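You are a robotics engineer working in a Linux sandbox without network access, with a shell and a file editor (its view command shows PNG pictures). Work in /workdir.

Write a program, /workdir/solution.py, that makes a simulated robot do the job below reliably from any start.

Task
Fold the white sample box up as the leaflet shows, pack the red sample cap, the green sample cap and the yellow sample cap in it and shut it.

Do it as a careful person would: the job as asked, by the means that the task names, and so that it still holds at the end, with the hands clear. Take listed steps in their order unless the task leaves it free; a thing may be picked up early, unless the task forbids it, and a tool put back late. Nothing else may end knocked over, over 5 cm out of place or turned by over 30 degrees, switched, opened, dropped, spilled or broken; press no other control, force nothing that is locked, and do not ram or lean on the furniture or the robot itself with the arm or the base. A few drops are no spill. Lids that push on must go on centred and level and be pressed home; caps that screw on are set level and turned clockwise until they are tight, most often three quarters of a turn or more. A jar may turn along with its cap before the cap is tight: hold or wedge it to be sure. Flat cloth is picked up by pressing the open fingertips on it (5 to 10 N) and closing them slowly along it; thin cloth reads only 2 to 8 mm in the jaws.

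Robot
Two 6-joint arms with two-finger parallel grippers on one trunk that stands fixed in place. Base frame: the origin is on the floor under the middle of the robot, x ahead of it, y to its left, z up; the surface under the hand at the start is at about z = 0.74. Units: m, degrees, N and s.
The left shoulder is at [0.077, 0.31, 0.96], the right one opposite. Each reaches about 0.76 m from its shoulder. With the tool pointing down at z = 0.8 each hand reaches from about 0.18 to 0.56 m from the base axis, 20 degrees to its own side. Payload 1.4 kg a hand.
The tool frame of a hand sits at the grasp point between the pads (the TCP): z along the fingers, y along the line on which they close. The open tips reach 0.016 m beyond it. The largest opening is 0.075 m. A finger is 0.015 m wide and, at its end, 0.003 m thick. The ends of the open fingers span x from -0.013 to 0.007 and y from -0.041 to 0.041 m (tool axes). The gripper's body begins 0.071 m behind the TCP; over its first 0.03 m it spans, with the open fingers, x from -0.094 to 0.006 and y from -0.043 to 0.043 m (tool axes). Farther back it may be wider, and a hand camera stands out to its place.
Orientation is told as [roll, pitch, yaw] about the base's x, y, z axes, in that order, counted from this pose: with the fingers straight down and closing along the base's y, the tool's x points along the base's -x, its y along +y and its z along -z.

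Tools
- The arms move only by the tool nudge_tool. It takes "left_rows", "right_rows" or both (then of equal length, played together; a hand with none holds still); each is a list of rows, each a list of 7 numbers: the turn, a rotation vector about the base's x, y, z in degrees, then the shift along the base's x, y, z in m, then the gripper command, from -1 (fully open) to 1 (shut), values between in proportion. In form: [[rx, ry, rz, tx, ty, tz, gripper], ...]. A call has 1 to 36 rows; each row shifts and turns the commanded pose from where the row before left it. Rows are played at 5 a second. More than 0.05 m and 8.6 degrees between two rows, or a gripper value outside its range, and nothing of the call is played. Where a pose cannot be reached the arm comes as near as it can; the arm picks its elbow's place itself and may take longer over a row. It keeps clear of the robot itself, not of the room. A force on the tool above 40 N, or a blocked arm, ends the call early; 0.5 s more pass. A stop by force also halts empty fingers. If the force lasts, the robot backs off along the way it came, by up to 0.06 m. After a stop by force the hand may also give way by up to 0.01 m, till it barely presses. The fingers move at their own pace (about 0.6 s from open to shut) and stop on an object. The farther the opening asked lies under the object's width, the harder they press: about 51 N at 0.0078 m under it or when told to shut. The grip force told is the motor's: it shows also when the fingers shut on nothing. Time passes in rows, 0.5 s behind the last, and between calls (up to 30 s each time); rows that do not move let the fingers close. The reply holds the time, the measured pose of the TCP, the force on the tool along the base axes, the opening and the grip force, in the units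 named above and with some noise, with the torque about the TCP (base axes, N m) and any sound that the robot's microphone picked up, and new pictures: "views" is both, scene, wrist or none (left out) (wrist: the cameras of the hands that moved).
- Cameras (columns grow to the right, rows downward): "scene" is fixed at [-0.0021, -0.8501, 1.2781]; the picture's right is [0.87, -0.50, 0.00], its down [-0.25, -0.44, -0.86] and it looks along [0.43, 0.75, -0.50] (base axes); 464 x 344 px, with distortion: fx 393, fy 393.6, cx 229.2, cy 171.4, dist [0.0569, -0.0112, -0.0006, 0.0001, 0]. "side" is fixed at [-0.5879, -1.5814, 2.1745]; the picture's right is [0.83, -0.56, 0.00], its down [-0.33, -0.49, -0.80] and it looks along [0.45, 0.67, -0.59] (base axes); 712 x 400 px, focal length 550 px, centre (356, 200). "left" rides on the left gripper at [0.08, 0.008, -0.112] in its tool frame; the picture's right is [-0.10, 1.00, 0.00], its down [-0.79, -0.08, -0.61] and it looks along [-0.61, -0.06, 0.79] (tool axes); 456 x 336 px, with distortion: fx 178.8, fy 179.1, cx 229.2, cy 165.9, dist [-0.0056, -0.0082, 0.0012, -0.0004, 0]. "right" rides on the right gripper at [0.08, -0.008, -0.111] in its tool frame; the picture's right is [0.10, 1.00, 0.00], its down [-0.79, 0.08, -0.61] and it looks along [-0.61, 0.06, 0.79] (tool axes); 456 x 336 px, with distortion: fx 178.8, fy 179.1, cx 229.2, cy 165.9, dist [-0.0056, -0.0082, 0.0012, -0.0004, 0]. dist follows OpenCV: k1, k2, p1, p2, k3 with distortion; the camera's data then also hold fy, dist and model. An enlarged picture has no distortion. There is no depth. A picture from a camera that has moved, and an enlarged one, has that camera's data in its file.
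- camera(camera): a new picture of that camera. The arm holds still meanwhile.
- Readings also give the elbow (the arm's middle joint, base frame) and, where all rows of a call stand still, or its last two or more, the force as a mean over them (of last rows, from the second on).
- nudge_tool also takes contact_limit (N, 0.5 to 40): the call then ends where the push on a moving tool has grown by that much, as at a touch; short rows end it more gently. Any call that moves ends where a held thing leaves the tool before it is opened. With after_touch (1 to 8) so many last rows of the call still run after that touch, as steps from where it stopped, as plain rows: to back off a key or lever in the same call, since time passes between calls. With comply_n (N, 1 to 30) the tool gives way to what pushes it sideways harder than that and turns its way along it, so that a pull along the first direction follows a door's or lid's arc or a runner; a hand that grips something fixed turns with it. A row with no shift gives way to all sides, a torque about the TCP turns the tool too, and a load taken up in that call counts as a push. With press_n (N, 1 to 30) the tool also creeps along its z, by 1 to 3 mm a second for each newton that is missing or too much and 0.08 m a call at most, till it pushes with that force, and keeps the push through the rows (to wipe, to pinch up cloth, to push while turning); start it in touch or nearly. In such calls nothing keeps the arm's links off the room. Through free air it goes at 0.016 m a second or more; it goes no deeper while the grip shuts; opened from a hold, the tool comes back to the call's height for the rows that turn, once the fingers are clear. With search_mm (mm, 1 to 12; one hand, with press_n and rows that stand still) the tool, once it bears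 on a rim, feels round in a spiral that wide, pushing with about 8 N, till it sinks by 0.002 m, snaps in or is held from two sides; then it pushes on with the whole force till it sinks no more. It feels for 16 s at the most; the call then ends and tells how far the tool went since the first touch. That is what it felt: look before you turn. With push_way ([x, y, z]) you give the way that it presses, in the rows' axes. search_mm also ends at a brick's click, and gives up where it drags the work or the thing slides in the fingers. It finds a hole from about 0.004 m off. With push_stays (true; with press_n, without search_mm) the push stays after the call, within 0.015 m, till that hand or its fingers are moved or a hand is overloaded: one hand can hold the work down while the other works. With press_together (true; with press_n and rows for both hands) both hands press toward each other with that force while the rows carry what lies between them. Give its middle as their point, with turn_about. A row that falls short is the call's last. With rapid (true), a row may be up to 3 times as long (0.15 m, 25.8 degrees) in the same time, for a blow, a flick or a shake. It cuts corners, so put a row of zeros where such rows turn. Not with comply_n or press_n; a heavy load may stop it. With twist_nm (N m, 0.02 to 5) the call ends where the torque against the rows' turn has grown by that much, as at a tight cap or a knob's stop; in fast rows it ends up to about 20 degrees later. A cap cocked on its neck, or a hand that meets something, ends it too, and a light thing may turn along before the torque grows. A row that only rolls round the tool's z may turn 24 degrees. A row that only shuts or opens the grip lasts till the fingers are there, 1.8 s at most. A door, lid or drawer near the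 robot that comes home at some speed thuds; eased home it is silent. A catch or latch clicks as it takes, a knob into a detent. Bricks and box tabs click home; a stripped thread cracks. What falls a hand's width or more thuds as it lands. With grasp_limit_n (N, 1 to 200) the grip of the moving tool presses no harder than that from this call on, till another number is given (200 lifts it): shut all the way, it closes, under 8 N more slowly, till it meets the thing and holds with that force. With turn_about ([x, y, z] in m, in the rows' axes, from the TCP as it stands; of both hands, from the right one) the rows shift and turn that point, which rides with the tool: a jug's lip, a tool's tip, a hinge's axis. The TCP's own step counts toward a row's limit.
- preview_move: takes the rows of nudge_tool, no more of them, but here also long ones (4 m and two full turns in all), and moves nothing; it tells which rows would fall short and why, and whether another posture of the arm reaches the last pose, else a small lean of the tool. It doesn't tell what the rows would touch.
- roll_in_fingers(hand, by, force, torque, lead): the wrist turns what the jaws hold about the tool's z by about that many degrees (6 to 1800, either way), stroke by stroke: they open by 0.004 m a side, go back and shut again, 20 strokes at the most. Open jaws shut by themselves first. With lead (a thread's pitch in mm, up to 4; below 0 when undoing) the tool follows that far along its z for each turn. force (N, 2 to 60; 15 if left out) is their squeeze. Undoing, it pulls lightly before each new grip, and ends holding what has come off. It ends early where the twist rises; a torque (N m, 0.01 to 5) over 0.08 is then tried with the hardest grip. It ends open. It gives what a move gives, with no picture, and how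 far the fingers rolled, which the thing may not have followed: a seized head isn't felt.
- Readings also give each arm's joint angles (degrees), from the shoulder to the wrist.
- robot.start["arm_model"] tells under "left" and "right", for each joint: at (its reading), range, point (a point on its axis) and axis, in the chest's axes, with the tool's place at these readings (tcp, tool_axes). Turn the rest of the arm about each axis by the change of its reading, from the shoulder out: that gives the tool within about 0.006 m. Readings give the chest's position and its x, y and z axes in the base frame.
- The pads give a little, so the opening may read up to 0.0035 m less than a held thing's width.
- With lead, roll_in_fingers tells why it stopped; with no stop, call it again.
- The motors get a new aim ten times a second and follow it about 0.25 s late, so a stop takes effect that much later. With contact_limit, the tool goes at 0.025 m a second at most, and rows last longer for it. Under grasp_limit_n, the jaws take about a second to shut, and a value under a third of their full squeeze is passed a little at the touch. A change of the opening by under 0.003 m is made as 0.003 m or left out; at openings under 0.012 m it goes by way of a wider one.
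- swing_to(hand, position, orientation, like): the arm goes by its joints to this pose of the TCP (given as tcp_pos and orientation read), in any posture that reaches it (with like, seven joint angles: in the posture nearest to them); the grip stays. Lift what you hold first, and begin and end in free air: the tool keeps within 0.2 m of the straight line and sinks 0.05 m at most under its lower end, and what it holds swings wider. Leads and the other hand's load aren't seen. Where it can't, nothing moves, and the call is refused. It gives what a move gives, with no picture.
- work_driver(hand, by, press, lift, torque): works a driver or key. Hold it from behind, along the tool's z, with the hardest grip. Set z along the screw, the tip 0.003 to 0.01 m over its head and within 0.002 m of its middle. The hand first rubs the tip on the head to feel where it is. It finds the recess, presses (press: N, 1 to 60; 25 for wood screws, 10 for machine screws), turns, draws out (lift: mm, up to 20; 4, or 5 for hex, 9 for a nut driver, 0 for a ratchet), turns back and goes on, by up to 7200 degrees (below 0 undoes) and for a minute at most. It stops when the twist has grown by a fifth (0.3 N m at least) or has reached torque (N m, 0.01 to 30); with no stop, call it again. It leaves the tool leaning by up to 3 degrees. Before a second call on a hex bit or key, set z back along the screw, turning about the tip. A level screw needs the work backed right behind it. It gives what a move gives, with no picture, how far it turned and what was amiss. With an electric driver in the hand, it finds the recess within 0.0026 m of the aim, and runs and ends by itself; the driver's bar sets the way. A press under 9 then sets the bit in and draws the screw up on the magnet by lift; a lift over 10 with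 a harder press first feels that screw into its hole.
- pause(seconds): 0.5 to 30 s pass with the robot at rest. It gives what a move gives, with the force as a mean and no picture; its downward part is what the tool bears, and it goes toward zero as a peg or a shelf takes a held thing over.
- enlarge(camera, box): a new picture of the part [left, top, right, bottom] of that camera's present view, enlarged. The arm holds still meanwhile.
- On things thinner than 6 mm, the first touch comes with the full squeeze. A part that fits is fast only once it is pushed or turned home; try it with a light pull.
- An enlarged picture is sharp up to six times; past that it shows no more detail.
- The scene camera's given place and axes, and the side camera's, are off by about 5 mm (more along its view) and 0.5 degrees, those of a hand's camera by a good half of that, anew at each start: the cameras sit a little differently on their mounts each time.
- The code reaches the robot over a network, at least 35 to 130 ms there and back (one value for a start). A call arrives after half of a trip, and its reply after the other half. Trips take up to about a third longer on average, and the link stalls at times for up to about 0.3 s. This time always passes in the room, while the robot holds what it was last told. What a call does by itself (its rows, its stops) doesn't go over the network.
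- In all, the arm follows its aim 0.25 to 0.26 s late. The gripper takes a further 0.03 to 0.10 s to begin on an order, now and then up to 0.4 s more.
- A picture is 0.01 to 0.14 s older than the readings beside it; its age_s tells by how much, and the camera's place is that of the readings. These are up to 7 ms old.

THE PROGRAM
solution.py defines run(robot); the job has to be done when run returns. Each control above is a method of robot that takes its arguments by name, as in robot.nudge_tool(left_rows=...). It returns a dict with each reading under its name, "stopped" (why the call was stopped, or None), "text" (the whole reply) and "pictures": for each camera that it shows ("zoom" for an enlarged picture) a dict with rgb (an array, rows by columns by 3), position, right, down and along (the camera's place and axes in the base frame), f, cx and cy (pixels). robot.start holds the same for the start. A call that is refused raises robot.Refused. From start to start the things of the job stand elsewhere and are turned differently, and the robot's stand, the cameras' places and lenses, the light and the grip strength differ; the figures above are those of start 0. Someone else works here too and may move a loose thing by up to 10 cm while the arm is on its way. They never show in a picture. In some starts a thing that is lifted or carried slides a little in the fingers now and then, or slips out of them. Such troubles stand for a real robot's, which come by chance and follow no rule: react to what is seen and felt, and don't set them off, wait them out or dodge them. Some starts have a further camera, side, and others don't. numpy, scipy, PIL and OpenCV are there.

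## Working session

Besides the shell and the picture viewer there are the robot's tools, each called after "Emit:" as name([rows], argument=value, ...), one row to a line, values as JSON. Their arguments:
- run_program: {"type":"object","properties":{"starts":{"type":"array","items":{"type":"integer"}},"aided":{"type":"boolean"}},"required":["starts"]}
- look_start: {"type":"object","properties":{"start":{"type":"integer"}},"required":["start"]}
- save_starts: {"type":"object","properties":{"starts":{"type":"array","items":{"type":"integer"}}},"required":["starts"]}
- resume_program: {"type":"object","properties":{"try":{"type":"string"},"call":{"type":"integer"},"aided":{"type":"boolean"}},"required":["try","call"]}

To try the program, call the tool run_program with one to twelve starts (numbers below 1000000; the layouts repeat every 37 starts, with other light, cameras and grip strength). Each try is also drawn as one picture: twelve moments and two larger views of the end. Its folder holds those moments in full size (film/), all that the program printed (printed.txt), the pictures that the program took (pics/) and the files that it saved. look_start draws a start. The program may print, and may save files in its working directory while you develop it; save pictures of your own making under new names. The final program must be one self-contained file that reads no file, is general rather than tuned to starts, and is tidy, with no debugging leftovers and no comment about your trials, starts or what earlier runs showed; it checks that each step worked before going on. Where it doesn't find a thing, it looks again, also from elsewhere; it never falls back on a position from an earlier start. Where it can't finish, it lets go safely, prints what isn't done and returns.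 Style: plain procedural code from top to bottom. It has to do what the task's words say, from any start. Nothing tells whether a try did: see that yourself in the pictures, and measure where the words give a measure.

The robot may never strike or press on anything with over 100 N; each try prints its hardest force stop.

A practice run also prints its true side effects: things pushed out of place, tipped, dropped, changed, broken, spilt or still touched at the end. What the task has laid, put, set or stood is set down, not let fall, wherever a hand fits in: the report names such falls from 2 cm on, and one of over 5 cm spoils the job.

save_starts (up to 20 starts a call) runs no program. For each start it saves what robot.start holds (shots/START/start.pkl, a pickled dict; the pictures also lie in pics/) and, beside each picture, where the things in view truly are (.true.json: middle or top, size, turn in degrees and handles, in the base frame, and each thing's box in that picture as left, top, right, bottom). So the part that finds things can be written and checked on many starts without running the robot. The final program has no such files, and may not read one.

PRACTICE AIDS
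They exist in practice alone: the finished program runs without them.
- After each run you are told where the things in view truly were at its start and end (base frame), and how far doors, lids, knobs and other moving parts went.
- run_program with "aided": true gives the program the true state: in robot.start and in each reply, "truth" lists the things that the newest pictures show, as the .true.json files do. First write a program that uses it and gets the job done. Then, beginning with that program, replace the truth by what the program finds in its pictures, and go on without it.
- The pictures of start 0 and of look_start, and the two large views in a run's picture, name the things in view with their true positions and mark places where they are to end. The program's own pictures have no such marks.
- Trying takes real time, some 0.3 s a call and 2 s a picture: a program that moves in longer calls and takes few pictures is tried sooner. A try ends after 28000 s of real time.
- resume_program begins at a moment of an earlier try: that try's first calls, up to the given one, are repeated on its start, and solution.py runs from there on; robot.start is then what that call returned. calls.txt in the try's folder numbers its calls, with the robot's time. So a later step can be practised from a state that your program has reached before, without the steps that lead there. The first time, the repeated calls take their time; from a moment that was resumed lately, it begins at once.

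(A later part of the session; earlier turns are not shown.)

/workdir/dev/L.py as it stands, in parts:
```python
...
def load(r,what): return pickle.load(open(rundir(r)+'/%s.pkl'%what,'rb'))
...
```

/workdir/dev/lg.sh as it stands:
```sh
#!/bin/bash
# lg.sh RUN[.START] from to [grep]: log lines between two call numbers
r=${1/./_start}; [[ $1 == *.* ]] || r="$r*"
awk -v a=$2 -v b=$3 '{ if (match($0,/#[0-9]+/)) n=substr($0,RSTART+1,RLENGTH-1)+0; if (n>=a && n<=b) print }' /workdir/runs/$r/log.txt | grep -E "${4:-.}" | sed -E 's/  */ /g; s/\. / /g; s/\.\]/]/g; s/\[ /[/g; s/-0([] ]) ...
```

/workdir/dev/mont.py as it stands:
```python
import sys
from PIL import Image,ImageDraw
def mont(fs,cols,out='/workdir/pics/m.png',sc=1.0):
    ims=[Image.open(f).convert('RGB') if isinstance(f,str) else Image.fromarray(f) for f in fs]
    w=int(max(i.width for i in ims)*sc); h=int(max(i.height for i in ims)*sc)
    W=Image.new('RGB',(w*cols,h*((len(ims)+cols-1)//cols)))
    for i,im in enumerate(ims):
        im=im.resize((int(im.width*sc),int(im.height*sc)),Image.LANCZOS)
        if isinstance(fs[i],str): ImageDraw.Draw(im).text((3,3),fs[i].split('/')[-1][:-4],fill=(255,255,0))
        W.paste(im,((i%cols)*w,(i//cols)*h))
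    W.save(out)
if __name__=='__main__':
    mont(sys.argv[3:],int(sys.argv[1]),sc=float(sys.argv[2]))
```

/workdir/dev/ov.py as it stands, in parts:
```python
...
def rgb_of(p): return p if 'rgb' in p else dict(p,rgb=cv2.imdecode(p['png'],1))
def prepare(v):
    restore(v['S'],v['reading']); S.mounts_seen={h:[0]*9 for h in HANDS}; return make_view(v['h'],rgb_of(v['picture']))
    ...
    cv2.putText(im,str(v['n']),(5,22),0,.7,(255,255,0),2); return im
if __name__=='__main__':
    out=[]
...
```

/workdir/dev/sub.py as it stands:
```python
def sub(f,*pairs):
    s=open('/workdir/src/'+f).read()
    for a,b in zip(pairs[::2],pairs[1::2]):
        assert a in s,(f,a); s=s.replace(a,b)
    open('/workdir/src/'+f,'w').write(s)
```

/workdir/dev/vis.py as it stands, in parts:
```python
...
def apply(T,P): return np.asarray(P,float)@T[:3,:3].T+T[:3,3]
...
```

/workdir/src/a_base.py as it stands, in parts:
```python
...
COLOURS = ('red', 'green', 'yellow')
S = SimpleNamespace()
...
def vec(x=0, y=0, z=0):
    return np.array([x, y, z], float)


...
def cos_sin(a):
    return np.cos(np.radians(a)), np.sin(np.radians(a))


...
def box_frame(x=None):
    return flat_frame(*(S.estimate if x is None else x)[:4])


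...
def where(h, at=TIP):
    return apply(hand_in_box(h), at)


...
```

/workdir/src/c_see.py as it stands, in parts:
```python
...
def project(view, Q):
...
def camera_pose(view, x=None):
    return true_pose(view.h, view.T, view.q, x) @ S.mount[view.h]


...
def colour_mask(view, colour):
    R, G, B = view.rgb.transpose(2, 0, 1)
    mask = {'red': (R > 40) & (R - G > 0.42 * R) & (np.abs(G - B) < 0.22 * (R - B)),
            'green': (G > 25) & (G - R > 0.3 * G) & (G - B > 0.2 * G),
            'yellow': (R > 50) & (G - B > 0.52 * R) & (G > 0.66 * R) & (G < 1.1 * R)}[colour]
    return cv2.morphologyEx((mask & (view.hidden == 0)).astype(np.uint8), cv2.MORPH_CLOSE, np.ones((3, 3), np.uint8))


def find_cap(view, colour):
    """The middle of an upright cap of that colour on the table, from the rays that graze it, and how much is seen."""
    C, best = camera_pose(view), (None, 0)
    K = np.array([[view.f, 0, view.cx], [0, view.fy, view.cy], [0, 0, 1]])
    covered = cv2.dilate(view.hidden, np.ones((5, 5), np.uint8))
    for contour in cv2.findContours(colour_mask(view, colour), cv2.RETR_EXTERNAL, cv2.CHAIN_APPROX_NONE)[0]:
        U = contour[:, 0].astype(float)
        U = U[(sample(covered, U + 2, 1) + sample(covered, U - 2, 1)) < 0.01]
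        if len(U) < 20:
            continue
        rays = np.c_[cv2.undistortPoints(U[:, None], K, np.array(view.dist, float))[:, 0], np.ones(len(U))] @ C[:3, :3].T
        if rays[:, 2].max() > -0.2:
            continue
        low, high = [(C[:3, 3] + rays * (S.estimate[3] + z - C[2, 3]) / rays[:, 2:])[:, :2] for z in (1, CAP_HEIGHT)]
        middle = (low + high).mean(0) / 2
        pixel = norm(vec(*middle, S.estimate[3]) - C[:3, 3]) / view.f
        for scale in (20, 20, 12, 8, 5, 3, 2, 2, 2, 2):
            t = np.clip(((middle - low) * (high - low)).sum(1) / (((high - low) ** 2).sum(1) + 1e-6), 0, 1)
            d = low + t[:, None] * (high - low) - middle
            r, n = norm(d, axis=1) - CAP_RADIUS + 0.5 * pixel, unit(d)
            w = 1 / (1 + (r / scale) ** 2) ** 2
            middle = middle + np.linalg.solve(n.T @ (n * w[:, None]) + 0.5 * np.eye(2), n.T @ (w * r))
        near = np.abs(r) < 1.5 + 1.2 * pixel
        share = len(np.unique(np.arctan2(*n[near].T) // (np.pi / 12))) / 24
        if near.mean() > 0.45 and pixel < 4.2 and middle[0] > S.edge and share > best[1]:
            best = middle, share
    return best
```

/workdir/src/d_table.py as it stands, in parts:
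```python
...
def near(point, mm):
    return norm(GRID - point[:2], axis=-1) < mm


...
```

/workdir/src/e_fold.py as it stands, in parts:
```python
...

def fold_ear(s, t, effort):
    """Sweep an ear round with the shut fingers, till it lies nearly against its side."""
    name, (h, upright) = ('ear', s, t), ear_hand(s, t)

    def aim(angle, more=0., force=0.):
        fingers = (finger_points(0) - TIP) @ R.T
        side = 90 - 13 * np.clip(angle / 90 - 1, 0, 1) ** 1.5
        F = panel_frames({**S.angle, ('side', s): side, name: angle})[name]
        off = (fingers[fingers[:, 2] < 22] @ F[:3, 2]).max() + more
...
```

Emit:
run_program(starts=[0,4,13,14], aided=true)

```text
start 0: the program ran to its end; ended at 303 s after 201 calls; force stops 0; side effects: sample carton is still touched; picture: runs/086_start0/film.png
truly, at the start (base frame, m): white sample box middle [0.533, -0.187, 0.741], turned 173.0 degrees; red sample cap middle [0.353, 0.183, 0.753], turned 56.0 degrees; white sample box inside top [0.533, -0.189, 0.743], turned 173.0 degrees; green sample cap middle [0.356, 0.006, 0.753], turned -33.0 degrees; yellow sample cap middle [0.591, 0.193, 0.753], turned -134.0 degrees; white sample box right side middle [0.422, -0.173, 0.741], turned to 0.0 degrees (shut 90.0, open 0.0); white paste jar middle [0.335, 0.465, 0.759], turned -90.0 degrees; white sample box right back ear middle [0.407, -0.289, 0.741], turned to 0.0 degrees (shut 90.0, open 0.0); purple paste jar middle [0.335, 0.295, 0.759], turned -90.0 degrees; white sample box right front ear middle [0.438, -0.056, 0.741], turned to -0.0 degrees (shut 90.0, open 0.0); white sample box back wall middle [0.518, -0.304, 0.741], turned to -0.0 degrees (shut 90.0, open 0.0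); white sample box right lid wing middle [0.402, -0.405, 0.741], turned to 0.0 degrees (shut 90.0, open 0.0); white sample box front wall middle [0.549, -0.071, 0.741], turned to -0.0 degrees (shut 90.0, open 0.0); white sample box lid middle [0.504, -0.415, 0.741], turned to 0.0 degrees (shut 90.0, open 0.0); white sample box wall top middle [0.552, -0.042, 0.741], turned to -0.0 degrees (shut 90.0, open 0.0); white sample box inner wall middle [0.556, -0.014, 0.741], turned to 0.0 degrees (shut 90.0, open 0.0)
truly, at the end (base frame, m): white sample box middle [0.396, -0.178, 0.741], turned 177.0 degrees; red sample cap middle [0.353, 0.183, 0.753], turned 56.0 degrees; white sample box inside top [0.396, -0.18, 0.743], turned 177.0 degrees; green sample cap middle [0.41, 0.119, 0.753], turned -34.0 degrees; yellow sample cap middle [0.591, 0.193, 0.753], turned -134.0 degrees; white sample box front wall middle [0.402, -0.061, 0.742], turned to 0.0 degrees (shut 90.0, open 0.0); white sample box right back ear middle [0.33, -0.261, 0.77], turned to 94.0 degrees (shut 90.0, open 0.0); white sample box right side middle [0.307, -0.174, 0.767], turned to 82.6 degrees (shut 90.0, open 0.0); white sample box right front ear middle [0.294, -0.062, 0.764], turned to -39.4 degrees (shut 90.0, open 0.0); white sample box wall top middle [0.404, -0.032, 0.742], turned to -0.0 degrees (shut 90.0, open 0.0); white sample box back wall middle [0.39, -0.295, 0.741], turned to 0.0 degrees (shut 90.0, open 0.0); white sample box inner wall middle [0.405, -0.004, 0.742], turned to 0.0 degrees (shut 90.0, open 0.0); white sample box left back ear middle [0.453, -0.271, 0.771], turned to 86.8 degrees (shut 90.0, open 0.0); white sample box left side middle [0.486, -0.183, 0.767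], turned to 82.2 degrees (shut 90.0, open 0.0); white sample box left front ear middle [0.509, -0.072, 0.764], turned to -36.3 degrees (shut 90.0, open 0.0); white sample box lid middle [0.384, -0.407, 0.741], turned to -0.0 degrees (shut 90.0, open 0.0)
truly, parts that move: white sample box right side turns from 90 (shut) to 0 (open) degrees: 0 at the start, 0 to 160.8 on the way, 82.6 at the end; white sample box right back ear turns from 90 (shut) to 0 (open) degrees: 0 at the start, -77.5 to 172 on the way, 94 at the end; white sample box right front ear turns from 90 (shut) to 0 (open) degrees: -0 at the start, -77.6 to -0 on the way, -39.4 at the end; white sample box back wall turns from 90 (shut) to 0 (open) degrees: -0 at the start, -0 to -0 on the way, 0 at the end; white sample box right lid wing turns from 90 (shut) to 0 (open) degrees: 0 at the start, 0 to 0.1 on the way, 0 at the end; white sample box front wall turns from 90 (shut) to 0 (open) degrees: -0 at the start, -0 to 0.1 on the way, 0 at the end; white sample box lid turns from 90 (shut) to 0 (open) degrees: 0 at the start, -0.1 to 0 on the way, -0 at the end; white sample box wall top turns from 90 (shut) to 0 (open) degrees: -0 at the start, -0 to -0 on the way, -0 at the end
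edge 265 right -595 [ 385. -175.  180.] [385.  30. 180.] box 524,-185,173 (533,-187,173) {'red': [341.0, 183.0], 'green': [346.0, 3.0], 'yellow': [580.0, 193.0]}
#15 Trouble before the caps are out of the way: the green cap is not in the jaws
1@8 the caps are out of the way x2: box 523,-186,173 (533,-187,173)
2@42 the card lies where it is folded x1: box 396,-174,178 (406,-175,177)
3@74 a side is up x1: box 390,-175,179 (399,-176,178) rs=90 rfe=-40 rbe=-42
4@115 a side is up x1: box 384,-175,178 (396,-177,177) rs=89 ls=86 rfe=-40 rbe=-40 lfe=-40(-36) lbe=-35
5@163 a back ear is in x1: box 386,-176,177 (396,-178,177) rs=89 ls=82 rfe=-39 rbe=-40 lfe=-39(-36) lbe=87
6@185 a back ear is in x1: box 385,-176,177 (396,-178,177) rs=83 ls=82 rfe=-39 rbe=95 lfe=-38 lbe=87
calls 201 clock 303.3

start 4: the program ran to its end; ended at 242 s after 158 calls; force stops 0; side effects: sample carton is still touched; picture: runs/086_start4/film.png
truly, at the start (base frame, m): white sample box middle [0.506, -0.145, 0.741], turned 178.0 degrees; red sample cap middle [0.403, 0.203, 0.753], turned 28.0 degrees; white sample box inside top [0.506, -0.147, 0.743], turned 178.0 degrees; green sample cap middle [0.742, 0.218, 0.753], turned -159.0 degrees; yellow sample cap middle [0.594, 0.281, 0.753], turned 117.0 degrees; white sample box right side middle [0.394, -0.142, 0.741], turned to 0.0 degrees (shut 90.0, open 0.0); white sample box right front ear middle [0.398, -0.025, 0.741], turned to -0.0 degrees (shut 90.0, open 0.0); purple paste jar middle [0.385, 0.395, 0.759], turned -90.0 degrees; white sample box right back ear middle [0.391, -0.259, 0.741], turned to 0.0 degrees (shut 90.0, open 0.0); white paste jar middle [0.385, 0.565, 0.759], turned -90.0 degrees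; white sample box front wall middle [0.51, -0.028, 0.741], turned to -0.0 degrees (shut 90.0, open 0.0); white sample box wall top middle [0.51, 0.001, 0.741], turned to -0.0 degrees (shut 90.0, open 0.0); white sample box inner wall middle [0.511, 0.029, 0.741], turned to 0.0 degrees (shut 90.0, open 0.0); white sample box back wall middle [0.503, -0.263, 0.741], turned to -0.0 degrees (shut 90.0, open 0.0); white sample box right lid wing middle [0.398, -0.375, 0.741], turned to 0.0 degrees (shut 90.0, open 0.0); white sample box left side middle [0.619, -0.148, 0.741], turned to 0.0 degrees (shut 90.0, open 0.0)
truly, at the end (base frame, m): white sample box middle [0.405, -0.129, 0.741], turned 176.0 degrees; red sample cap middle [0.403, 0.203, 0.753], turned 28.0 degrees; white sample box inside top [0.405, -0.131, 0.743], turned 176.0 degrees; green sample cap middle [0.742, 0.218, 0.753], turned -159.0 degrees; yellow sample cap middle [0.594, 0.281, 0.753], turned 117.0 degrees; white sample box front wall middle [0.413, -0.012, 0.742], turned to 0.0 degrees (shut 90.0, open 0.0); white sample box right back ear middle [0.332, -0.211, 0.775], turned to 93.8 degrees (shut 90.0, open 0.0); white sample box right side middle [0.311, -0.123, 0.766], turned to 71.9 degrees (shut 90.0, open 0.0); white sample box right front ear middle [0.301, -0.011, 0.76], turned to -37.6 degrees (shut 90.0, open 0.0); white sample box wall top middle [0.415, 0.016, 0.742], turned to -0.0 degrees (shut 90.0, open 0.0); white sample box back wall middle [0.397, -0.246, 0.741], turned to 0.0 degrees (shut 90.0, open 0.0); white sample box inner wall middle [0.417, 0.045, 0.742], turned to 0.0 degrees (shut 90.0, open 0.0); white sample box left back ear middle [0.467, -0.225, 0.775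], turned to 84.7 degrees (shut 90.0, open 0.0); white sample box left side middle [0.5, -0.136, 0.766], turned to 71.4 degrees (shut 90.0, open 0.0); white sample box left front ear middle [0.513, -0.02, 0.764], turned to -12.4 degrees (shut 90.0, open 0.0); white sample box lid middle [0.39, -0.358, 0.741], turned to -0.0 degrees (shut 90.0, open 0.0)
truly, parts that move: white sample box right side turns from 90 (shut) to 0 (open) degrees: 0 at the start, -1 to 160.4 on the way, 71.9 at the end; white sample box right front ear turns from 90 (shut) to 0 (open) degrees: -0 at the start, -76 to -0 on the way, -37.6 at the end; white sample box right back ear turns from 90 (shut) to 0 (open) degrees: 0 at the start, -76 to 172 on the way, 93.8 at the end; white sample box front wall turns from 90 (shut) to 0 (open) degrees: -0 at the start, -0 to -0 on the way, 0 at the end; white sample box wall top turns from 90 (shut) to 0 (open) degrees: -0 at the start, -0 to -0 on the way, -0 at the end; white sample box inner wall turns from 90 (shut) to 0 (open) degrees: 0 at the start, 0 to 0 on the way, 0 at the end; white sample box back wall turns from 90 (shut) to 0 (open) degrees: -0 at the start, -0 to -0 on the way, 0 at the end; white sample box right lid wing turns from 90 (shut) to 0 (open) degrees: 0 at the start, 0 to 0.1 on the way, 0.1 at the end
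edge 300 right -500 [ 385. -125.  180.] [385.  30. 180.] box 494,-142,179 (506,-145,178) {'red': [388.0, 203.0], 'green': [731.0, 228.0], 'yellow': [579.0, 285.0]}
1@16 the caps are out of the way x0: box 494,-142,179 (506,-145,178)
2@16 the card lies where it is folded x1: box 391,-126,179 (404,-127,178)
3@48 a side is up x1: box 390,-125,179 (405,-127,178) rs=89 rfe=-38 rbe=-39
4@73 a side is up x1: box 394,-126,176 (405,-129,176) rs=88 ls=87(84) rfe=-38 rbe=-39 lfe=-1(-12) lbe=-12
5@121 a back ear is in x1: box 391,-128,176 (405,-129,176) rs=89 ls=72 rfe=-38 rbe=-38 lfe=-1(-12) lbe=86
6@142 a back ear is in x1: box 390,-126,176 (405,-129,176) rs=72 ls=73 rfe=-38 rbe=95 lfe=-1(-12) lbe=85
calls 158 clock 241.3

start 13: the program ran to its end; ended at 282 s after 175 calls; force stops 0; side effects: sample carton is still touched; picture: runs/086_start13/film.png
truly, at the start (base frame, m): white sample box middle [0.402, -0.093, 0.741], turned 143.0 degrees; red sample cap middle [0.258, 0.242, 0.753], turned -114.0 degrees; white sample box inside top [0.401, -0.095, 0.743], turned 143.0 degrees; green sample cap middle [0.485, 0.19, 0.753], turned 106.0 degrees; yellow sample cap middle [0.389, 0.146, 0.753], turned -97.0 degrees; white sample box back wall middle [0.332, -0.187, 0.741], turned to -0.0 degrees (shut 90.0, open 0.0); white sample box right back ear middle [0.243, -0.12, 0.741], turned to 0.0 degrees (shut 90.0, open 0.0); white sample box right side middle [0.312, -0.026, 0.741], turned to 0.0 degrees (shut 90.0, open 0.0); purple paste jar middle [0.235, 0.345, 0.759], turned -90.0 degrees; white sample box right front ear middle [0.383, 0.068, 0.741], turned to -0.0 degrees (shut 90.0, open 0.0); white sample box lid middle [0.265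, -0.277, 0.741], turned to 0.0 degrees (shut 90.0, open 0.0); white sample box right lid wing middle [0.181, -0.219, 0.741], turned to 0.0 degrees (shut 90.0, open 0.0); white sample box left back ear middle [0.422, -0.254, 0.741], turned to 0.0 degrees (shut 90.0, open 0.0); white sample box left side middle [0.492, -0.161, 0.741], turned to 0.0 degrees (shut 90.0, open 0.0); white sample box front wall middle [0.473, 0.0, 0.741], turned to -0.0 degrees (shut 90.0, open 0.0); white sample box left lid wing middle [0.345, -0.341, 0.741], turned to 0.0 degrees (shut 90.0, open 0.0)
truly, at the end (base frame, m): white sample box middle [0.409, -0.173, 0.741], turned 178.0 degrees; red sample cap middle [0.258, 0.242, 0.753], turned -114.0 degrees; white sample box inside top [0.409, -0.175, 0.743], turned 178.0 degrees; green sample cap middle [0.485, 0.19, 0.753], turned 106.0 degrees; yellow sample cap middle [0.389, 0.146, 0.753], turned -97.0 degrees; white sample box front wall middle [0.412, -0.056, 0.742], turned to 0.0 degrees (shut 90.0, open 0.0); white sample box right back ear middle [0.345, -0.258, 0.77], turned to 94.3 degrees (shut 90.0, open 0.0); white sample box right side middle [0.319, -0.171, 0.767], turned to 82.7 degrees (shut 90.0, open 0.0); white sample box right front ear middle [0.304, -0.06, 0.764], turned to -39.4 degrees (shut 90.0, open 0.0); white sample box wall top middle [0.413, -0.027, 0.742], turned to -0.0 degrees (shut 90.0, open 0.0); white sample box back wall middle [0.405, -0.291, 0.741], turned to 0.0 degrees (shut 90.0, open 0.0); white sample box inner wall middle [0.414, 0.001, 0.742], turned to -0.0 degrees (shut 90.0, open 0.0); white sample box left back ear middle [0.473, -0.266, 0.774], turned to 84.8 degrees (shut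 90.0, open 0.0); white sample box left side middle [0.503, -0.176, 0.766], turned to 72.4 degrees (shut 90.0, open 0.0); white sample box left front ear middle [0.512, -0.059, 0.764], turned to -11.5 degrees (shut 90.0, open 0.0); white sample box lid middle [0.402, -0.403, 0.741], turned to -0.0 degrees (shut 90.0, open 0.0)
truly, parts that move: white sample box back wall turns from 90 (shut) to 0 (open) degrees: -0 at the start, -0 to 0.1 on the way, 0 at the end; white sample box right back ear turns from 90 (shut) to 0 (open) degrees: 0 at the start, -77.1 to 172 on the way, 94.3 at the end; white sample box right side turns from 90 (shut) to 0 (open) degrees: 0 at the start, 0 to 160.7 on the way, 82.7 at the end; white sample box right front ear turns from 90 (shut) to 0 (open) degrees: -0 at the start, -77.2 to -0 on the way, -39.4 at the end; white sample box lid turns from 90 (shut) to 0 (open) degrees: 0 at the start, -0.1 to 0 on the way, -0 at the end; white sample box right lid wing turns from 90 (shut) to 0 (open) degrees: 0 at the start, 0 to 0 on the way, 0 at the end; white sample box left back ear turns from 90 (shut) to 0 (open) degrees: 0 at the start, -29.2 to 155.9 on the way, 84.8 at the end; white sample box left side turns from 90 (shut) to 0 (open) degrees: 0 at the start, 0 to 147.4 on the way, 72.4 at the end
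edge 170 right -570 [ 402. -175.  180.] [402.  30. 180.] box 393,-90,142 (402,-93,143) {'red': [253.0, 248.0], 'green': [483.0, 188.0], 'yellow': [388.0, 152.0]}
1@8 the caps are out of the way x0: box 393,-90,142 (402,-93,143)
2@8 the card lies where it is folded x1: box 402,-175,178 (412,-172,179)
3@56 a side is up x1: box 395,-176,177 (411,-172,179) rs=90 rfe=-40 rbe=-40
4@91 a side is up x1: box 397,-176,177 (409,-173,178) rs=90 ls=87(84) rfe=-40 rbe=-40 lfe=0(-12) lbe=-11
5@138 a back ear is in x1: box 394,-176,177 (409,-173,178) rs=90 ls=73 rfe=-39 rbe=-40 lfe=-0(-12) lbe=86
6@159 a back ear is in x1: box 392,-176,177 (409,-173,178) rs=83 ls=73 rfe=-39 rbe=95 lfe=-0(-12) lbe=85
calls 175 clock 282.0

start 14: the program ran to its end; ended at 376 s after 238 calls; force stops 0; side effects: sample carton is still touched; picture: runs/086_start14/film.png
truly, at the start (base frame, m): white sample box middle [0.401, -0.302, 0.741], turned 148.0 degrees; red sample cap middle [0.294, 0.035, 0.753], turned 8.0 degrees; white sample box inside top [0.4, -0.304, 0.743], turned 148.0 degrees; green sample cap middle [0.428, 0.095, 0.753], turned -134.0 degrees; yellow sample cap middle [0.552, 0.028, 0.753], turned -62.0 degrees; white paste jar middle [0.285, 0.365, 0.759], turned -90.0 degrees; white sample box right side middle [0.306, -0.244, 0.741], turned to 0.0 degrees (shut 90.0, open 0.0); white sample box right back ear middle [0.245, -0.343, 0.741], turned to 0.0 degrees (shut 90.0, open 0.0); white sample box back wall middle [0.34, -0.402, 0.741], turned to -0.0 degrees (shut 90.0, open 0.0); purple paste jar middle [0.285, 0.195, 0.759], turned -90.0 degrees; white sample box right front ear middle [0.367, -0.144, 0.741], turned to -0.0 degrees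 (shut 90.0, open 0.0); teal box middle [0.47, 0.28, 0.767], turned -90.0 degrees; white sample box front wall middle [0.463, -0.202, 0.741], turned to -0.0 degrees (shut 90.0, open 0.0); white sample box right lid wing middle [0.193, -0.447, 0.741], turned to 0.0 degrees (shut 90.0, open 0.0); white sample box wall top middle [0.478, -0.178, 0.741], turned to -0.0 degrees (shut 90.0, open 0.0); white sample box lid middle [0.281, -0.498, 0.741], turned to 0.0 degrees (shut 90.0, open 0.0)
truly, at the end (base frame, m): white sample box middle [0.412, -0.181, 0.741], turned 176.0 degrees; red sample cap middle [0.29, 0.121, 0.753], turned 29.0 degrees; white sample box inside top [0.412, -0.182, 0.743], turned 176.0 degrees; green sample cap middle [0.376, 0.127, 0.753], turned -152.0 degrees; yellow sample cap middle [0.489, 0.126, 0.753], turned -126.0 degrees; white sample box front wall middle [0.42, -0.064, 0.742], turned to 0.1 degrees (shut 90.0, open 0.0); white sample box right back ear middle [0.344, -0.262, 0.771], turned to 93.9 degrees (shut 90.0, open 0.0); white sample box right front ear middle [0.313, -0.062, 0.764], turned to -37.8 degrees (shut 90.0, open 0.0); white sample box right side middle [0.322, -0.174, 0.767], turned to 82.4 degrees (shut 90.0, open 0.0); white sample box wall top middle [0.422, -0.035, 0.742], turned to -0.0 degrees (shut 90.0, open 0.0); white sample box back wall middle [0.403, -0.298, 0.742], turned to 0.0 degrees (shut 90.0, open 0.0); white sample box inner wall middle [0.425, -0.007, 0.742], turned to 0.0 degrees (shut 90.0, open 0.0); white sample box left back ear middle [0.467, -0.275, 0.771], turned to 87.1 degrees (shut 90.0, open 0.0); white sample box left side middle [0.502, -0.187, 0.767], turned to 82.1 degrees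 (shut 90.0, open 0.0); white sample box left front ear middle [0.527, -0.077, 0.764], turned to -36.0 degrees (shut 90.0, open 0.0); white sample box lid middle [0.395, -0.409, 0.742], turned to -0.0 degrees (shut 90.0, open 0.0)
truly, parts that move: white sample box right side turns from 90 (shut) to 0 (open) degrees: 0 at the start, 0 to 160.6 on the way, 82.4 at the end; white sample box right back ear turns from 90 (shut) to 0 (open) degrees: 0 at the start, -76.6 to 172 on the way, 93.9 at the end; white sample box back wall turns from 90 (shut) to 0 (open) degrees: -0 at the start, -0 to 0.1 on the way, 0 at the end; white sample box right front ear turns from 90 (shut) to 0 (open) degrees: -0 at the start, -76.6 to -0 on the way, -37.8 at the end; white sample box front wall turns from 90 (shut) to 0 (open) degrees: -0 at the start, -0 to 0.2 on the way, 0.1 at the end; white sample box right lid wing turns from 90 (shut) to 0 (open) degrees: 0 at the start, 0 to 0 on the way, 0 at the end; white sample box wall top turns from 90 (shut) to 0 (open) degrees: -0 at the start, -0 to -0 on the way, -0 at the end; white sample box lid turns from 90 (shut) to 0 (open) degrees: 0 at the start, 0 to 0 on the way, -0 at the end
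edge 210 right -705 [ 402. -175.  180.] [402. -15. 180.] box 385,-305,148 (401,-302,148) {'red': [278.0, 30.0], 'green': [417.0, 93.0], 'yellow': [539.0, 22.0]}
#30 Trouble before the caps are out of the way: the green cap is not in the jaws
1@8 the caps are out of the way x4: box 386,-306,148 (401,-302,148)
#86 Trouble before the card lies where it is folded: the right camera does not see the box where it was
2@70 the card lies where it is folded x2: box 407,-180,178 (419,-179,177)
3@114 a side is up x1: box 402,-180,177 (419,-179,177) rs=90 rfe=-38 rbe=-38
4@150 a side is up x1: box 396,-182,176 (412,-181,176) rs=90 ls=87 rfe=-38 rbe=-38 lfe=-36 lbe=-35
5@200 a back ear is in x1: box 397,-181,176 (412,-181,176) rs=88 ls=82 rfe=-38 rbe=-39 lfe=-36 lbe=88
6@222 a back ear is in x1: box 397,-181,176 (412,-181,176) rs=83 ls=82 rfe=-38 rbe=94 lfe=-36 lbe=87
calls 238 clock 376.1
```

```bash
cd /workdir; W=140 dev/lg.sh 086.13 110 138 ; echo; W=140 dev/lg.sh 086.0 9 17; echo;  W=140 dev/lg.sh 086.14 22 31
```

```text
 #110 fold_side/crease/pinch r [-105 51 -3] w74 F[3 1 20]
 #111 fold_side/crease/pinch r [-107 50 -3] w63 F[-1 0 19]
 #112 fold_side/crease/pinch r [-97 49 10] w48 F[-3 -1 15]
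 #113 fold_side/crease/pinch r [-112 51 23] w75 F[0 -1 3]
 #114 fold_side/crease/pinch r [-80 52 82] w75 F[2 0 0]
#115 SEE r crease/pinch/inspect/sees_box ok 138/0.93 box 396,-174,178 (410,-172,179) rs=91 ls=27(17) rfe=-40 rbe=-40
 #116 side_hand/hold/travel l [31 -55 75] w0 F[1 -1 0]
#117 SEE l side_hand/hold/look/sees_box ok 373/0.91 box 392,-175,178 (410,-172,179) rs=89 ls=26(17) rfe=-40 rbe=-40
 #118 fold_side/side_hand/hold l [30 -54 12] w0 F[0 0 1]
 #119 fold_side/side_hand/hold l [33 -57 3] w0 F[2 -2 3]
 #120 fold_side/side_hand/hold l [36 -58 0] w0 F[-1 0 15]
 #121 fold_side/push_over/travel r [-106 51 85] w75 F[0 0 -1]
#122 SEE r push_over/look/sees_box ok 133/0.89 box 397,-174,178 (410,-173,179) rs=90 ls=24(17) rfe=-40 rbe=-40
 #123 fold_side/push_over l [37 -58 0] w0 F[2 0 15] r [-107 50 38] w75 F[0 -1 0]
 #124 fold_side/push_over/settle l [38 -58 0] w0 F[1 -1 15] r [-104 50 17] w75 F[0 0 0]
 lag r [0 -0.1 -1.2] aim [-140 50 11]
 #125 fold_side/push_over l [38 -58 0] w0 F[1 0 13] r [-99 51 11] w75 F[0 0 1]
 #126 fold_side/push_over l [37 -58 -1] w0 F[5 1 19] r [-89 51 10] w75 F[-6 -1 1]
 #127 fold_side/push_over l [39 -57 -1] w0 F[4 0 19] r [-71 52 35] w75 F[-7 2 -1]
 #128 fold_side/push_over/trace l [39 -57 -1] w0 F[4 0 19] r [-65 52 38] w75 F[-6 2 0]
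 lag r [3.1 -2.3 3.4] aim [-99 50 36]
 #129 fold_side/push_over/trace l [38 -57 -2] w0 F[5 -1 20] r [-47 52 46] w75 F[-5 2 0]
 lag r [-5.1 -2.4 4.8] aim [-89 50 45]
 #130 fold_side/push_over/trace l [38 -58 -1] w0 F[4 -1 20] r [-41 52 46] w75 F[-6 2 0]
 lag r [0.3 -2.5 3.2] aim [-78 50 44]
 #131 fold_side/push_over/trace l [38 -57 -1] w0 F[4 -1 17] r [-32 53 44] w75 F[-6 3 2]
 lag r [0.9 -2.4 1 ] aim [-68 50 40]
 #132 fold_side/push_over/trace l [39 -57 -1] w0 F[2 0 18] r [-27 52 41] w75 F[-4 2 3]
 lag r [5.2 -1.9 -1.6] aim [-59 50 35]
 #133 fold_side/push_over l [39 -57 -1] w0 F[3 0 15] r [-16 53 27] w75 F[-3 1 8]
 #134 fold_side/push_over l [38 -58 -1] w0 F[4 -1 18] r [-15 53 21] w75 F[-3 -1 15]
 #135 fold_side/push_over l [38 -57 -1] w0 F[3 1 16] r [-12 53 17] w75 F[-2 -1 22]
 #137 fold_side/push_over l [40 -57 0] w0 F[2 -1 15] r [-67 54 90] w75 F[1 0 0]
#138 SEE r fold_side/inspect/sees_box ok 234/0.89 box 397,-176,177 (409,-173,178) rs=90 ls=87(84) rfe=-40 rbe=-40 lfe=0(-12) lbe=-11
4@91 a side is up x1: box 397,-176,177 (409,-173,178) rs=90 ls=87(84) rfe=-40 rbe=-40 lfe=0(-12) lbe=-11
==== step 5 call 138 a back ear is in

 #9 put_aside/move_cap/park/travel r [220 223 201] w75 F[0 1 0]
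 #10 put_aside/move_cap/hover/see_cap/travel l [199 -165 81] w0 F[0 0 -1]
#11 CAPS green [349 -4][356 6]
 #12 put_aside/move_cap/settle l [195 -158 41] w75 F[0 0 0]
 lag l [1.5 0.5 -1.8] aim [196 -158 39]
 #13 put_aside/move_cap/settle l [196 -158 39] w75 F[0 0 0]
 lag l [0.8 -0.1 0 ] aim [196 -158 39]
 #14 clear_caps/put_aside/move_cap l [196 -158 10] w75 F[1 1 -1]
 #15 clear_caps/put_aside/move_cap l [197 -159 7] w0 F[0 0 1]
#15 Trouble before the caps are out of the way: the green cap is not in the jaws
 #16 clear_caps/recover/back_off l [197 -160 7] w0 F[0 -1 1]
 #17 clear_caps/recover/back_off l [198 -160 86] w0 F[0 0 0]

 #22 clear_caps/put_aside/move_cap l [312 -302 6] w70 F[1 0 0]
 #23 clear_caps/put_aside/move_cap l [314 -303 79] w70 F[1 0 0]
#24 CAPS red [275 119][290 121] green [416 93][428 95]
 #25 put_aside/move_cap/hover/see_cap/travel l [185 -353 78] w0 F[1 0 0]
#26 CAPS green [420 87][428 95]
 #27 put_aside/move_cap/settle l [178 -351 40] w75 F[1 0 0]
 lag l [-1.4 -0.3 -1.4] aim [176 -352 39]
 #28 put_aside/move_cap/settle l [177 -352 38] w75 F[1 0 -1]
 lag l [-0.6 -0.1 0.7] aim [176 -352 39]
 #29 clear_caps/put_aside/move_cap l [176 -351 7] w75 F[1 0 0]
 #30 clear_caps/put_aside/move_cap l [176 -351 6] w0 F[1 0 0]
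#30 Trouble before the caps are out of the way: the green cap is not in the jaws
 #31 clear_caps/recover/back_off l [177 -351 5] w0 F[0 0 0]
```

```bash
cd /workdir; for s in 0 14 4; do W=140 dev/lg.sh 086.$s 1 250 "fold_side/push_over [lr]" | tail -5 | head -4; done; W=140 dev/lg.sh 086.4 142 158 | sed 's/fold_ear//'; python3 dev/ov.py 086.0 11 086.14 26
```

```text
 #152 fold_side/push_over l [39 -58 -3] w0 F[4 -1 20] r [-72 52 34] w75 F[-6 3 2]
 #158 fold_side/push_over l [39 -58 -2] w0 F[1 -2 18] r [-17 53 30] w75 F[-4 0 8]
 #159 fold_side/push_over l [38 -59 -2] w0 F[2 -2 19] r [-12 53 25] w75 F[-3 -2 17]
 #160 fold_side/push_over l [38 -59 -2] w0 F[3 -2 18] r [-9 53 22] w75 F[-2 0 23]
 #187 fold_side/push_over l [38 -58 -2] w0 F[4 0 17] r [-74 54 34] w75 F[-6 1 -1]
 #193 fold_side/push_over l [38 -58 -2] w0 F[2 0 15] r [-17 54 31] w75 F[-3 -1 9]
 #194 fold_side/push_over l [37 -58 -2] w0 F[2 1 14] r [-14 54 26] w75 F[-3 0 15]
 #195 fold_side/push_over l [38 -59 -2] w0 F[2 1 15] r [-8 55 21] w75 F[-4 -1 22]
 #110 fold_side/push_over l [38 -56 -2] w0 F[4 0 20] r [-71 54 34] w75 F[-6 2 -1]
 #116 fold_side/push_over l [40 -56 -3] w0 F[1 -1 20] r [-15 52 31] w75 F[-5 -1 6]
 #117 fold_side/push_over l [37 -57 -3] w0 F[1 -1 21] r [-15 52 24] w75 F[-4 -2 14]
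 #118 fold_side/push_over l [37 -57 -3] w0 F[2 -1 19] r [-12 53 18] w75 F[-3 -1 22]
#142 SEE r /inspect/sees_box ok 191/0.94 box 391,-128,176 (405,-129,176) rs=89 ls=72 rfe=-38 rbe=-38 lfe=-1(-12) lbe=86
5@121 a back ear is in x1: box 391,-128,176 (405,-129,176) rs=89 ls=72 rfe=-38 rbe=-38 lfe=-1(-12) lbe=86
==== step 6 call 142 a back ear is in
 #143 /travel r [157 79 79] w0 F[0 -1 0]
#144 SEE r /look/sees_box ok 217/0.98 box 390,-127,177 (405,-129,176) rs=89 ls=73 rfe=-38 rbe=-38 lfe=-1(-12) lbe=86
 #145 /settle l [40 -54 -3] w0 F[0 0 17] r [156 79 65] w0 F[0 0 0]
 lag r [0.3 -0.4 -0.3] aim [157 78 65]
 #146  l [40 -54 -3] w0 F[0 1 17] r [156 78 32] w0 F[0 1 1]
 #147 /trace l [40 -54 -2] w0 F[-1 0 17] r [141 99 31] w0 F[-1 0 1]
 lag r [1.8 1 0.6] aim [143 100 32]
 #148 /trace l [40 -54 -2] w0 F[-1 0 17] r [117 128 32] w0 F[0 0 0]
 lag r [0 0.8 -0.1] aim [117 128 32]
 #149 /trace l [40 -54 -2] w0 F[-1 -1 17] r [75 132 31] w0 F[1 0 0]
 lag r [0.5 0.9 1.1] aim [76 132 32]
 #150 /trace l [40 -54 -2] w0 F[-1 0 16] r [59 122 34] w0 F[1 1 0]
 lag r [-2.2 1.3 -2.2] aim [56 123 32]
 #151 /trace l [40 -54 -2] w0 F[1 -1 17] r [47 106 33] w0 F[1 1 0]
 lag r [-3.2 2.4 -0.8] aim [44 108 32]
 #152 /trace l [39 -54 -2] w0 F[0 -1 17] r [43 89 33] w0 F[0 1 0]
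 lag r [-3.4 -0.5 -0.5] aim [40 88 33]
 #153 /trace l [39 -54 -2] w0 F[1 0 17] r [49 68 32] w0 F[-1 1 0]
 lag r [-2.8 -0.2 2.6] aim [46 68 34]
 #154 /trace l [38 -55 -2] w0 F[1 -1 18] r [65 52 33] w0 F[-1 0 0]
 lag r [-5.3 -1.7 2.5] aim [62 52 36]
 #155 /trace l [40 -55 -3] w0 F[2 0 17] r [86 46 32] w0 F[-1 0 0]
 lag r [-0.6 -3.7 1 ] aim [85 43 33]
 #156 /trace l [39 -54 -2] w0 F[1 0 17] r [86 43 33] w0 F[-1 1 0]
 lag r [-1.7 -0.3 0.5] aim [85 43 33]
 #157  l [41 -54 -3] w0 F[0 -1 17] r [48 106 85] w0 F[0 0 0]
#158 SEE r /inspect/sees_box ok 208/0.95 box 390,-126,176 (405,-129,176) rs=72 ls=73 rfe=-38 rbe=95 lfe=-1(-12) lbe=85
6@142 a back ear is in x1: box 390,-126,176 (405,-129,176) rs=72 ls=73 rfe=-38 rbe=95 lfe=-1(-12) lbe=85
calls 158 clock 241.3
11 True []
26 True []
```

View /workdir/pics/m.png

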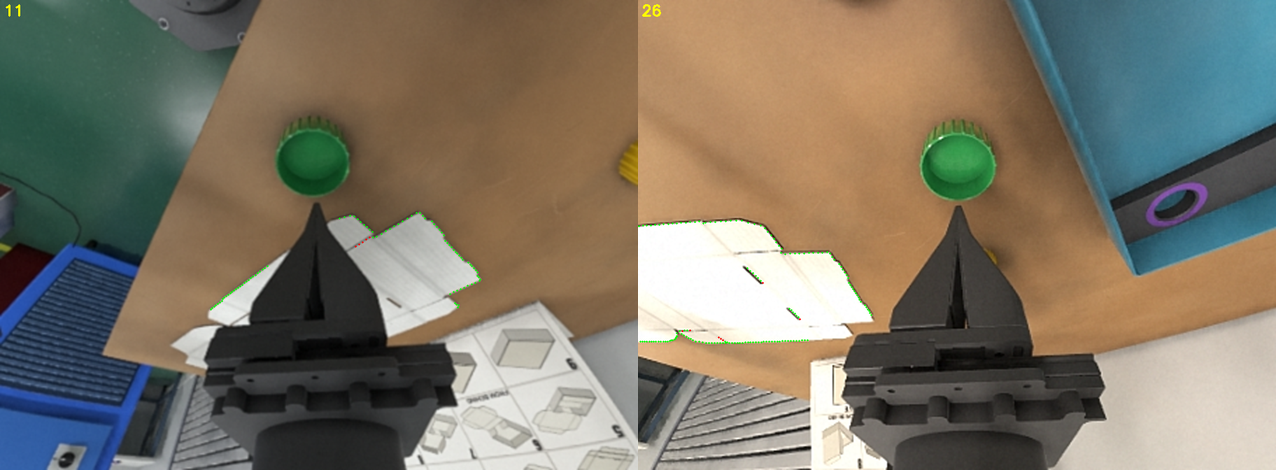

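```bash
cd /workdir; cat > dev/cm.py <<'E'
"""cm.py RUN...: crops of the caps in the hover views, with mask outline (white) and fitted rims (blue)"""
exec(open('/workdir/dev/ov.py').read().split("if __name__")[0])
out=[]
for run in sys.argv[1:]:
    for v in load(run,'views'):
        if 'hover' not in v['stack']: continue
        view=prepare(v); C=camera_pose(view)
        found=[(c,*find_cap(view,c)) for c in COLOURS]; found=[f for f in found if f[1] is not None]
        if not found: continue
        c,m,share=min(found,key=lambda f:norm(f[1]-apply(box_frame(),where('left'))[:2]))
        im=cv2.resize(rgb_of(v['picture'])['rgb'],None,fx=3,fy=3,interpolation=cv2.INTER_CUBIC)
        for k in cv2.findContours(colour_mask(view,c),cv2.RETR_EXTERNAL,cv2.CHAIN_APPROX_NONE)[0]:
            for u in k[:,0]*3+1: im[u[1],u[0]]=255
        for z in (1,26):
            P=np.c_[m+29*np.array(cos_sin(np.arange(0,360,6))).T,np.full(60,S.estimate[3]+z)]
            for u in (project(view,apply(inv(C),P))*3+1).round().astype(int): cv2.circle(im,tuple(u.tolist()),1,(0,0,255),-1)
        u=(project(view,apply(inv(C),vec(*m,S.estimate[3]+13)))*3).astype(int).clip(110,880)
        im=im[u[1]-110:u[1]+110,u[0]-100:u[0]+100].copy(); cv2.putText(im,'%s:%d %.2f'%(run,v['n'],share),(2,14),0,.45,(255,255,255),1); out.append(im)
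mont(out[:18],6)
E
python3 dev/cm.py 086.0 086.14 083.13 083.14 078 079
```

```text
(no output)
```

View /workdir/pics/m.png

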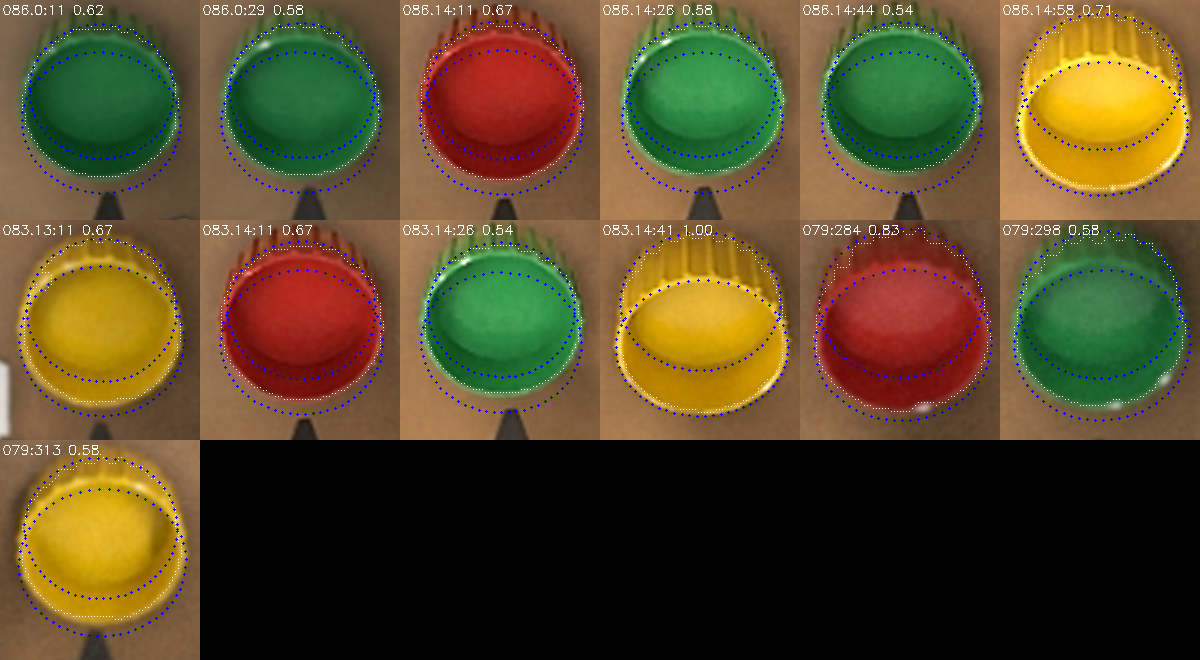

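```bash
cd /workdir; python3 - <<'E'
exec(open('dev/sub.py').read())
sub('c_see.py',
"""(np.abs(G - B) < 0.22 * (R - B)),""","""(np.abs(G - B) < 0.26 * (R - B)),""",
"""(G - R > 0.3 * G)""","""(G - R > 0.15 * G)""",
"""            w = 1 / (1 + (r / scale) ** 2) ** 2
""","""            wall_missed = (t < 0.9) & (r < -pixel)
            w = np.where(wall_missed, 0.03, 1) / (1 + (r / scale) ** 2) ** 2
""",
"""        if near.mean() > 0.45 and""","""        if near.mean() > 0.4 and""",
"""from the rays that graze it, and how much is seen.\"\"\"
""","""from the rays that graze it, and how much is seen.

    The cap's outer wall takes on the table's colour, so an outline that falls short there counts for little.
    \"\"\"
""")
E
python3 dev/cm.py 086.0 086.14 083.13 083.14 078 079
```

```text
(no output)
```

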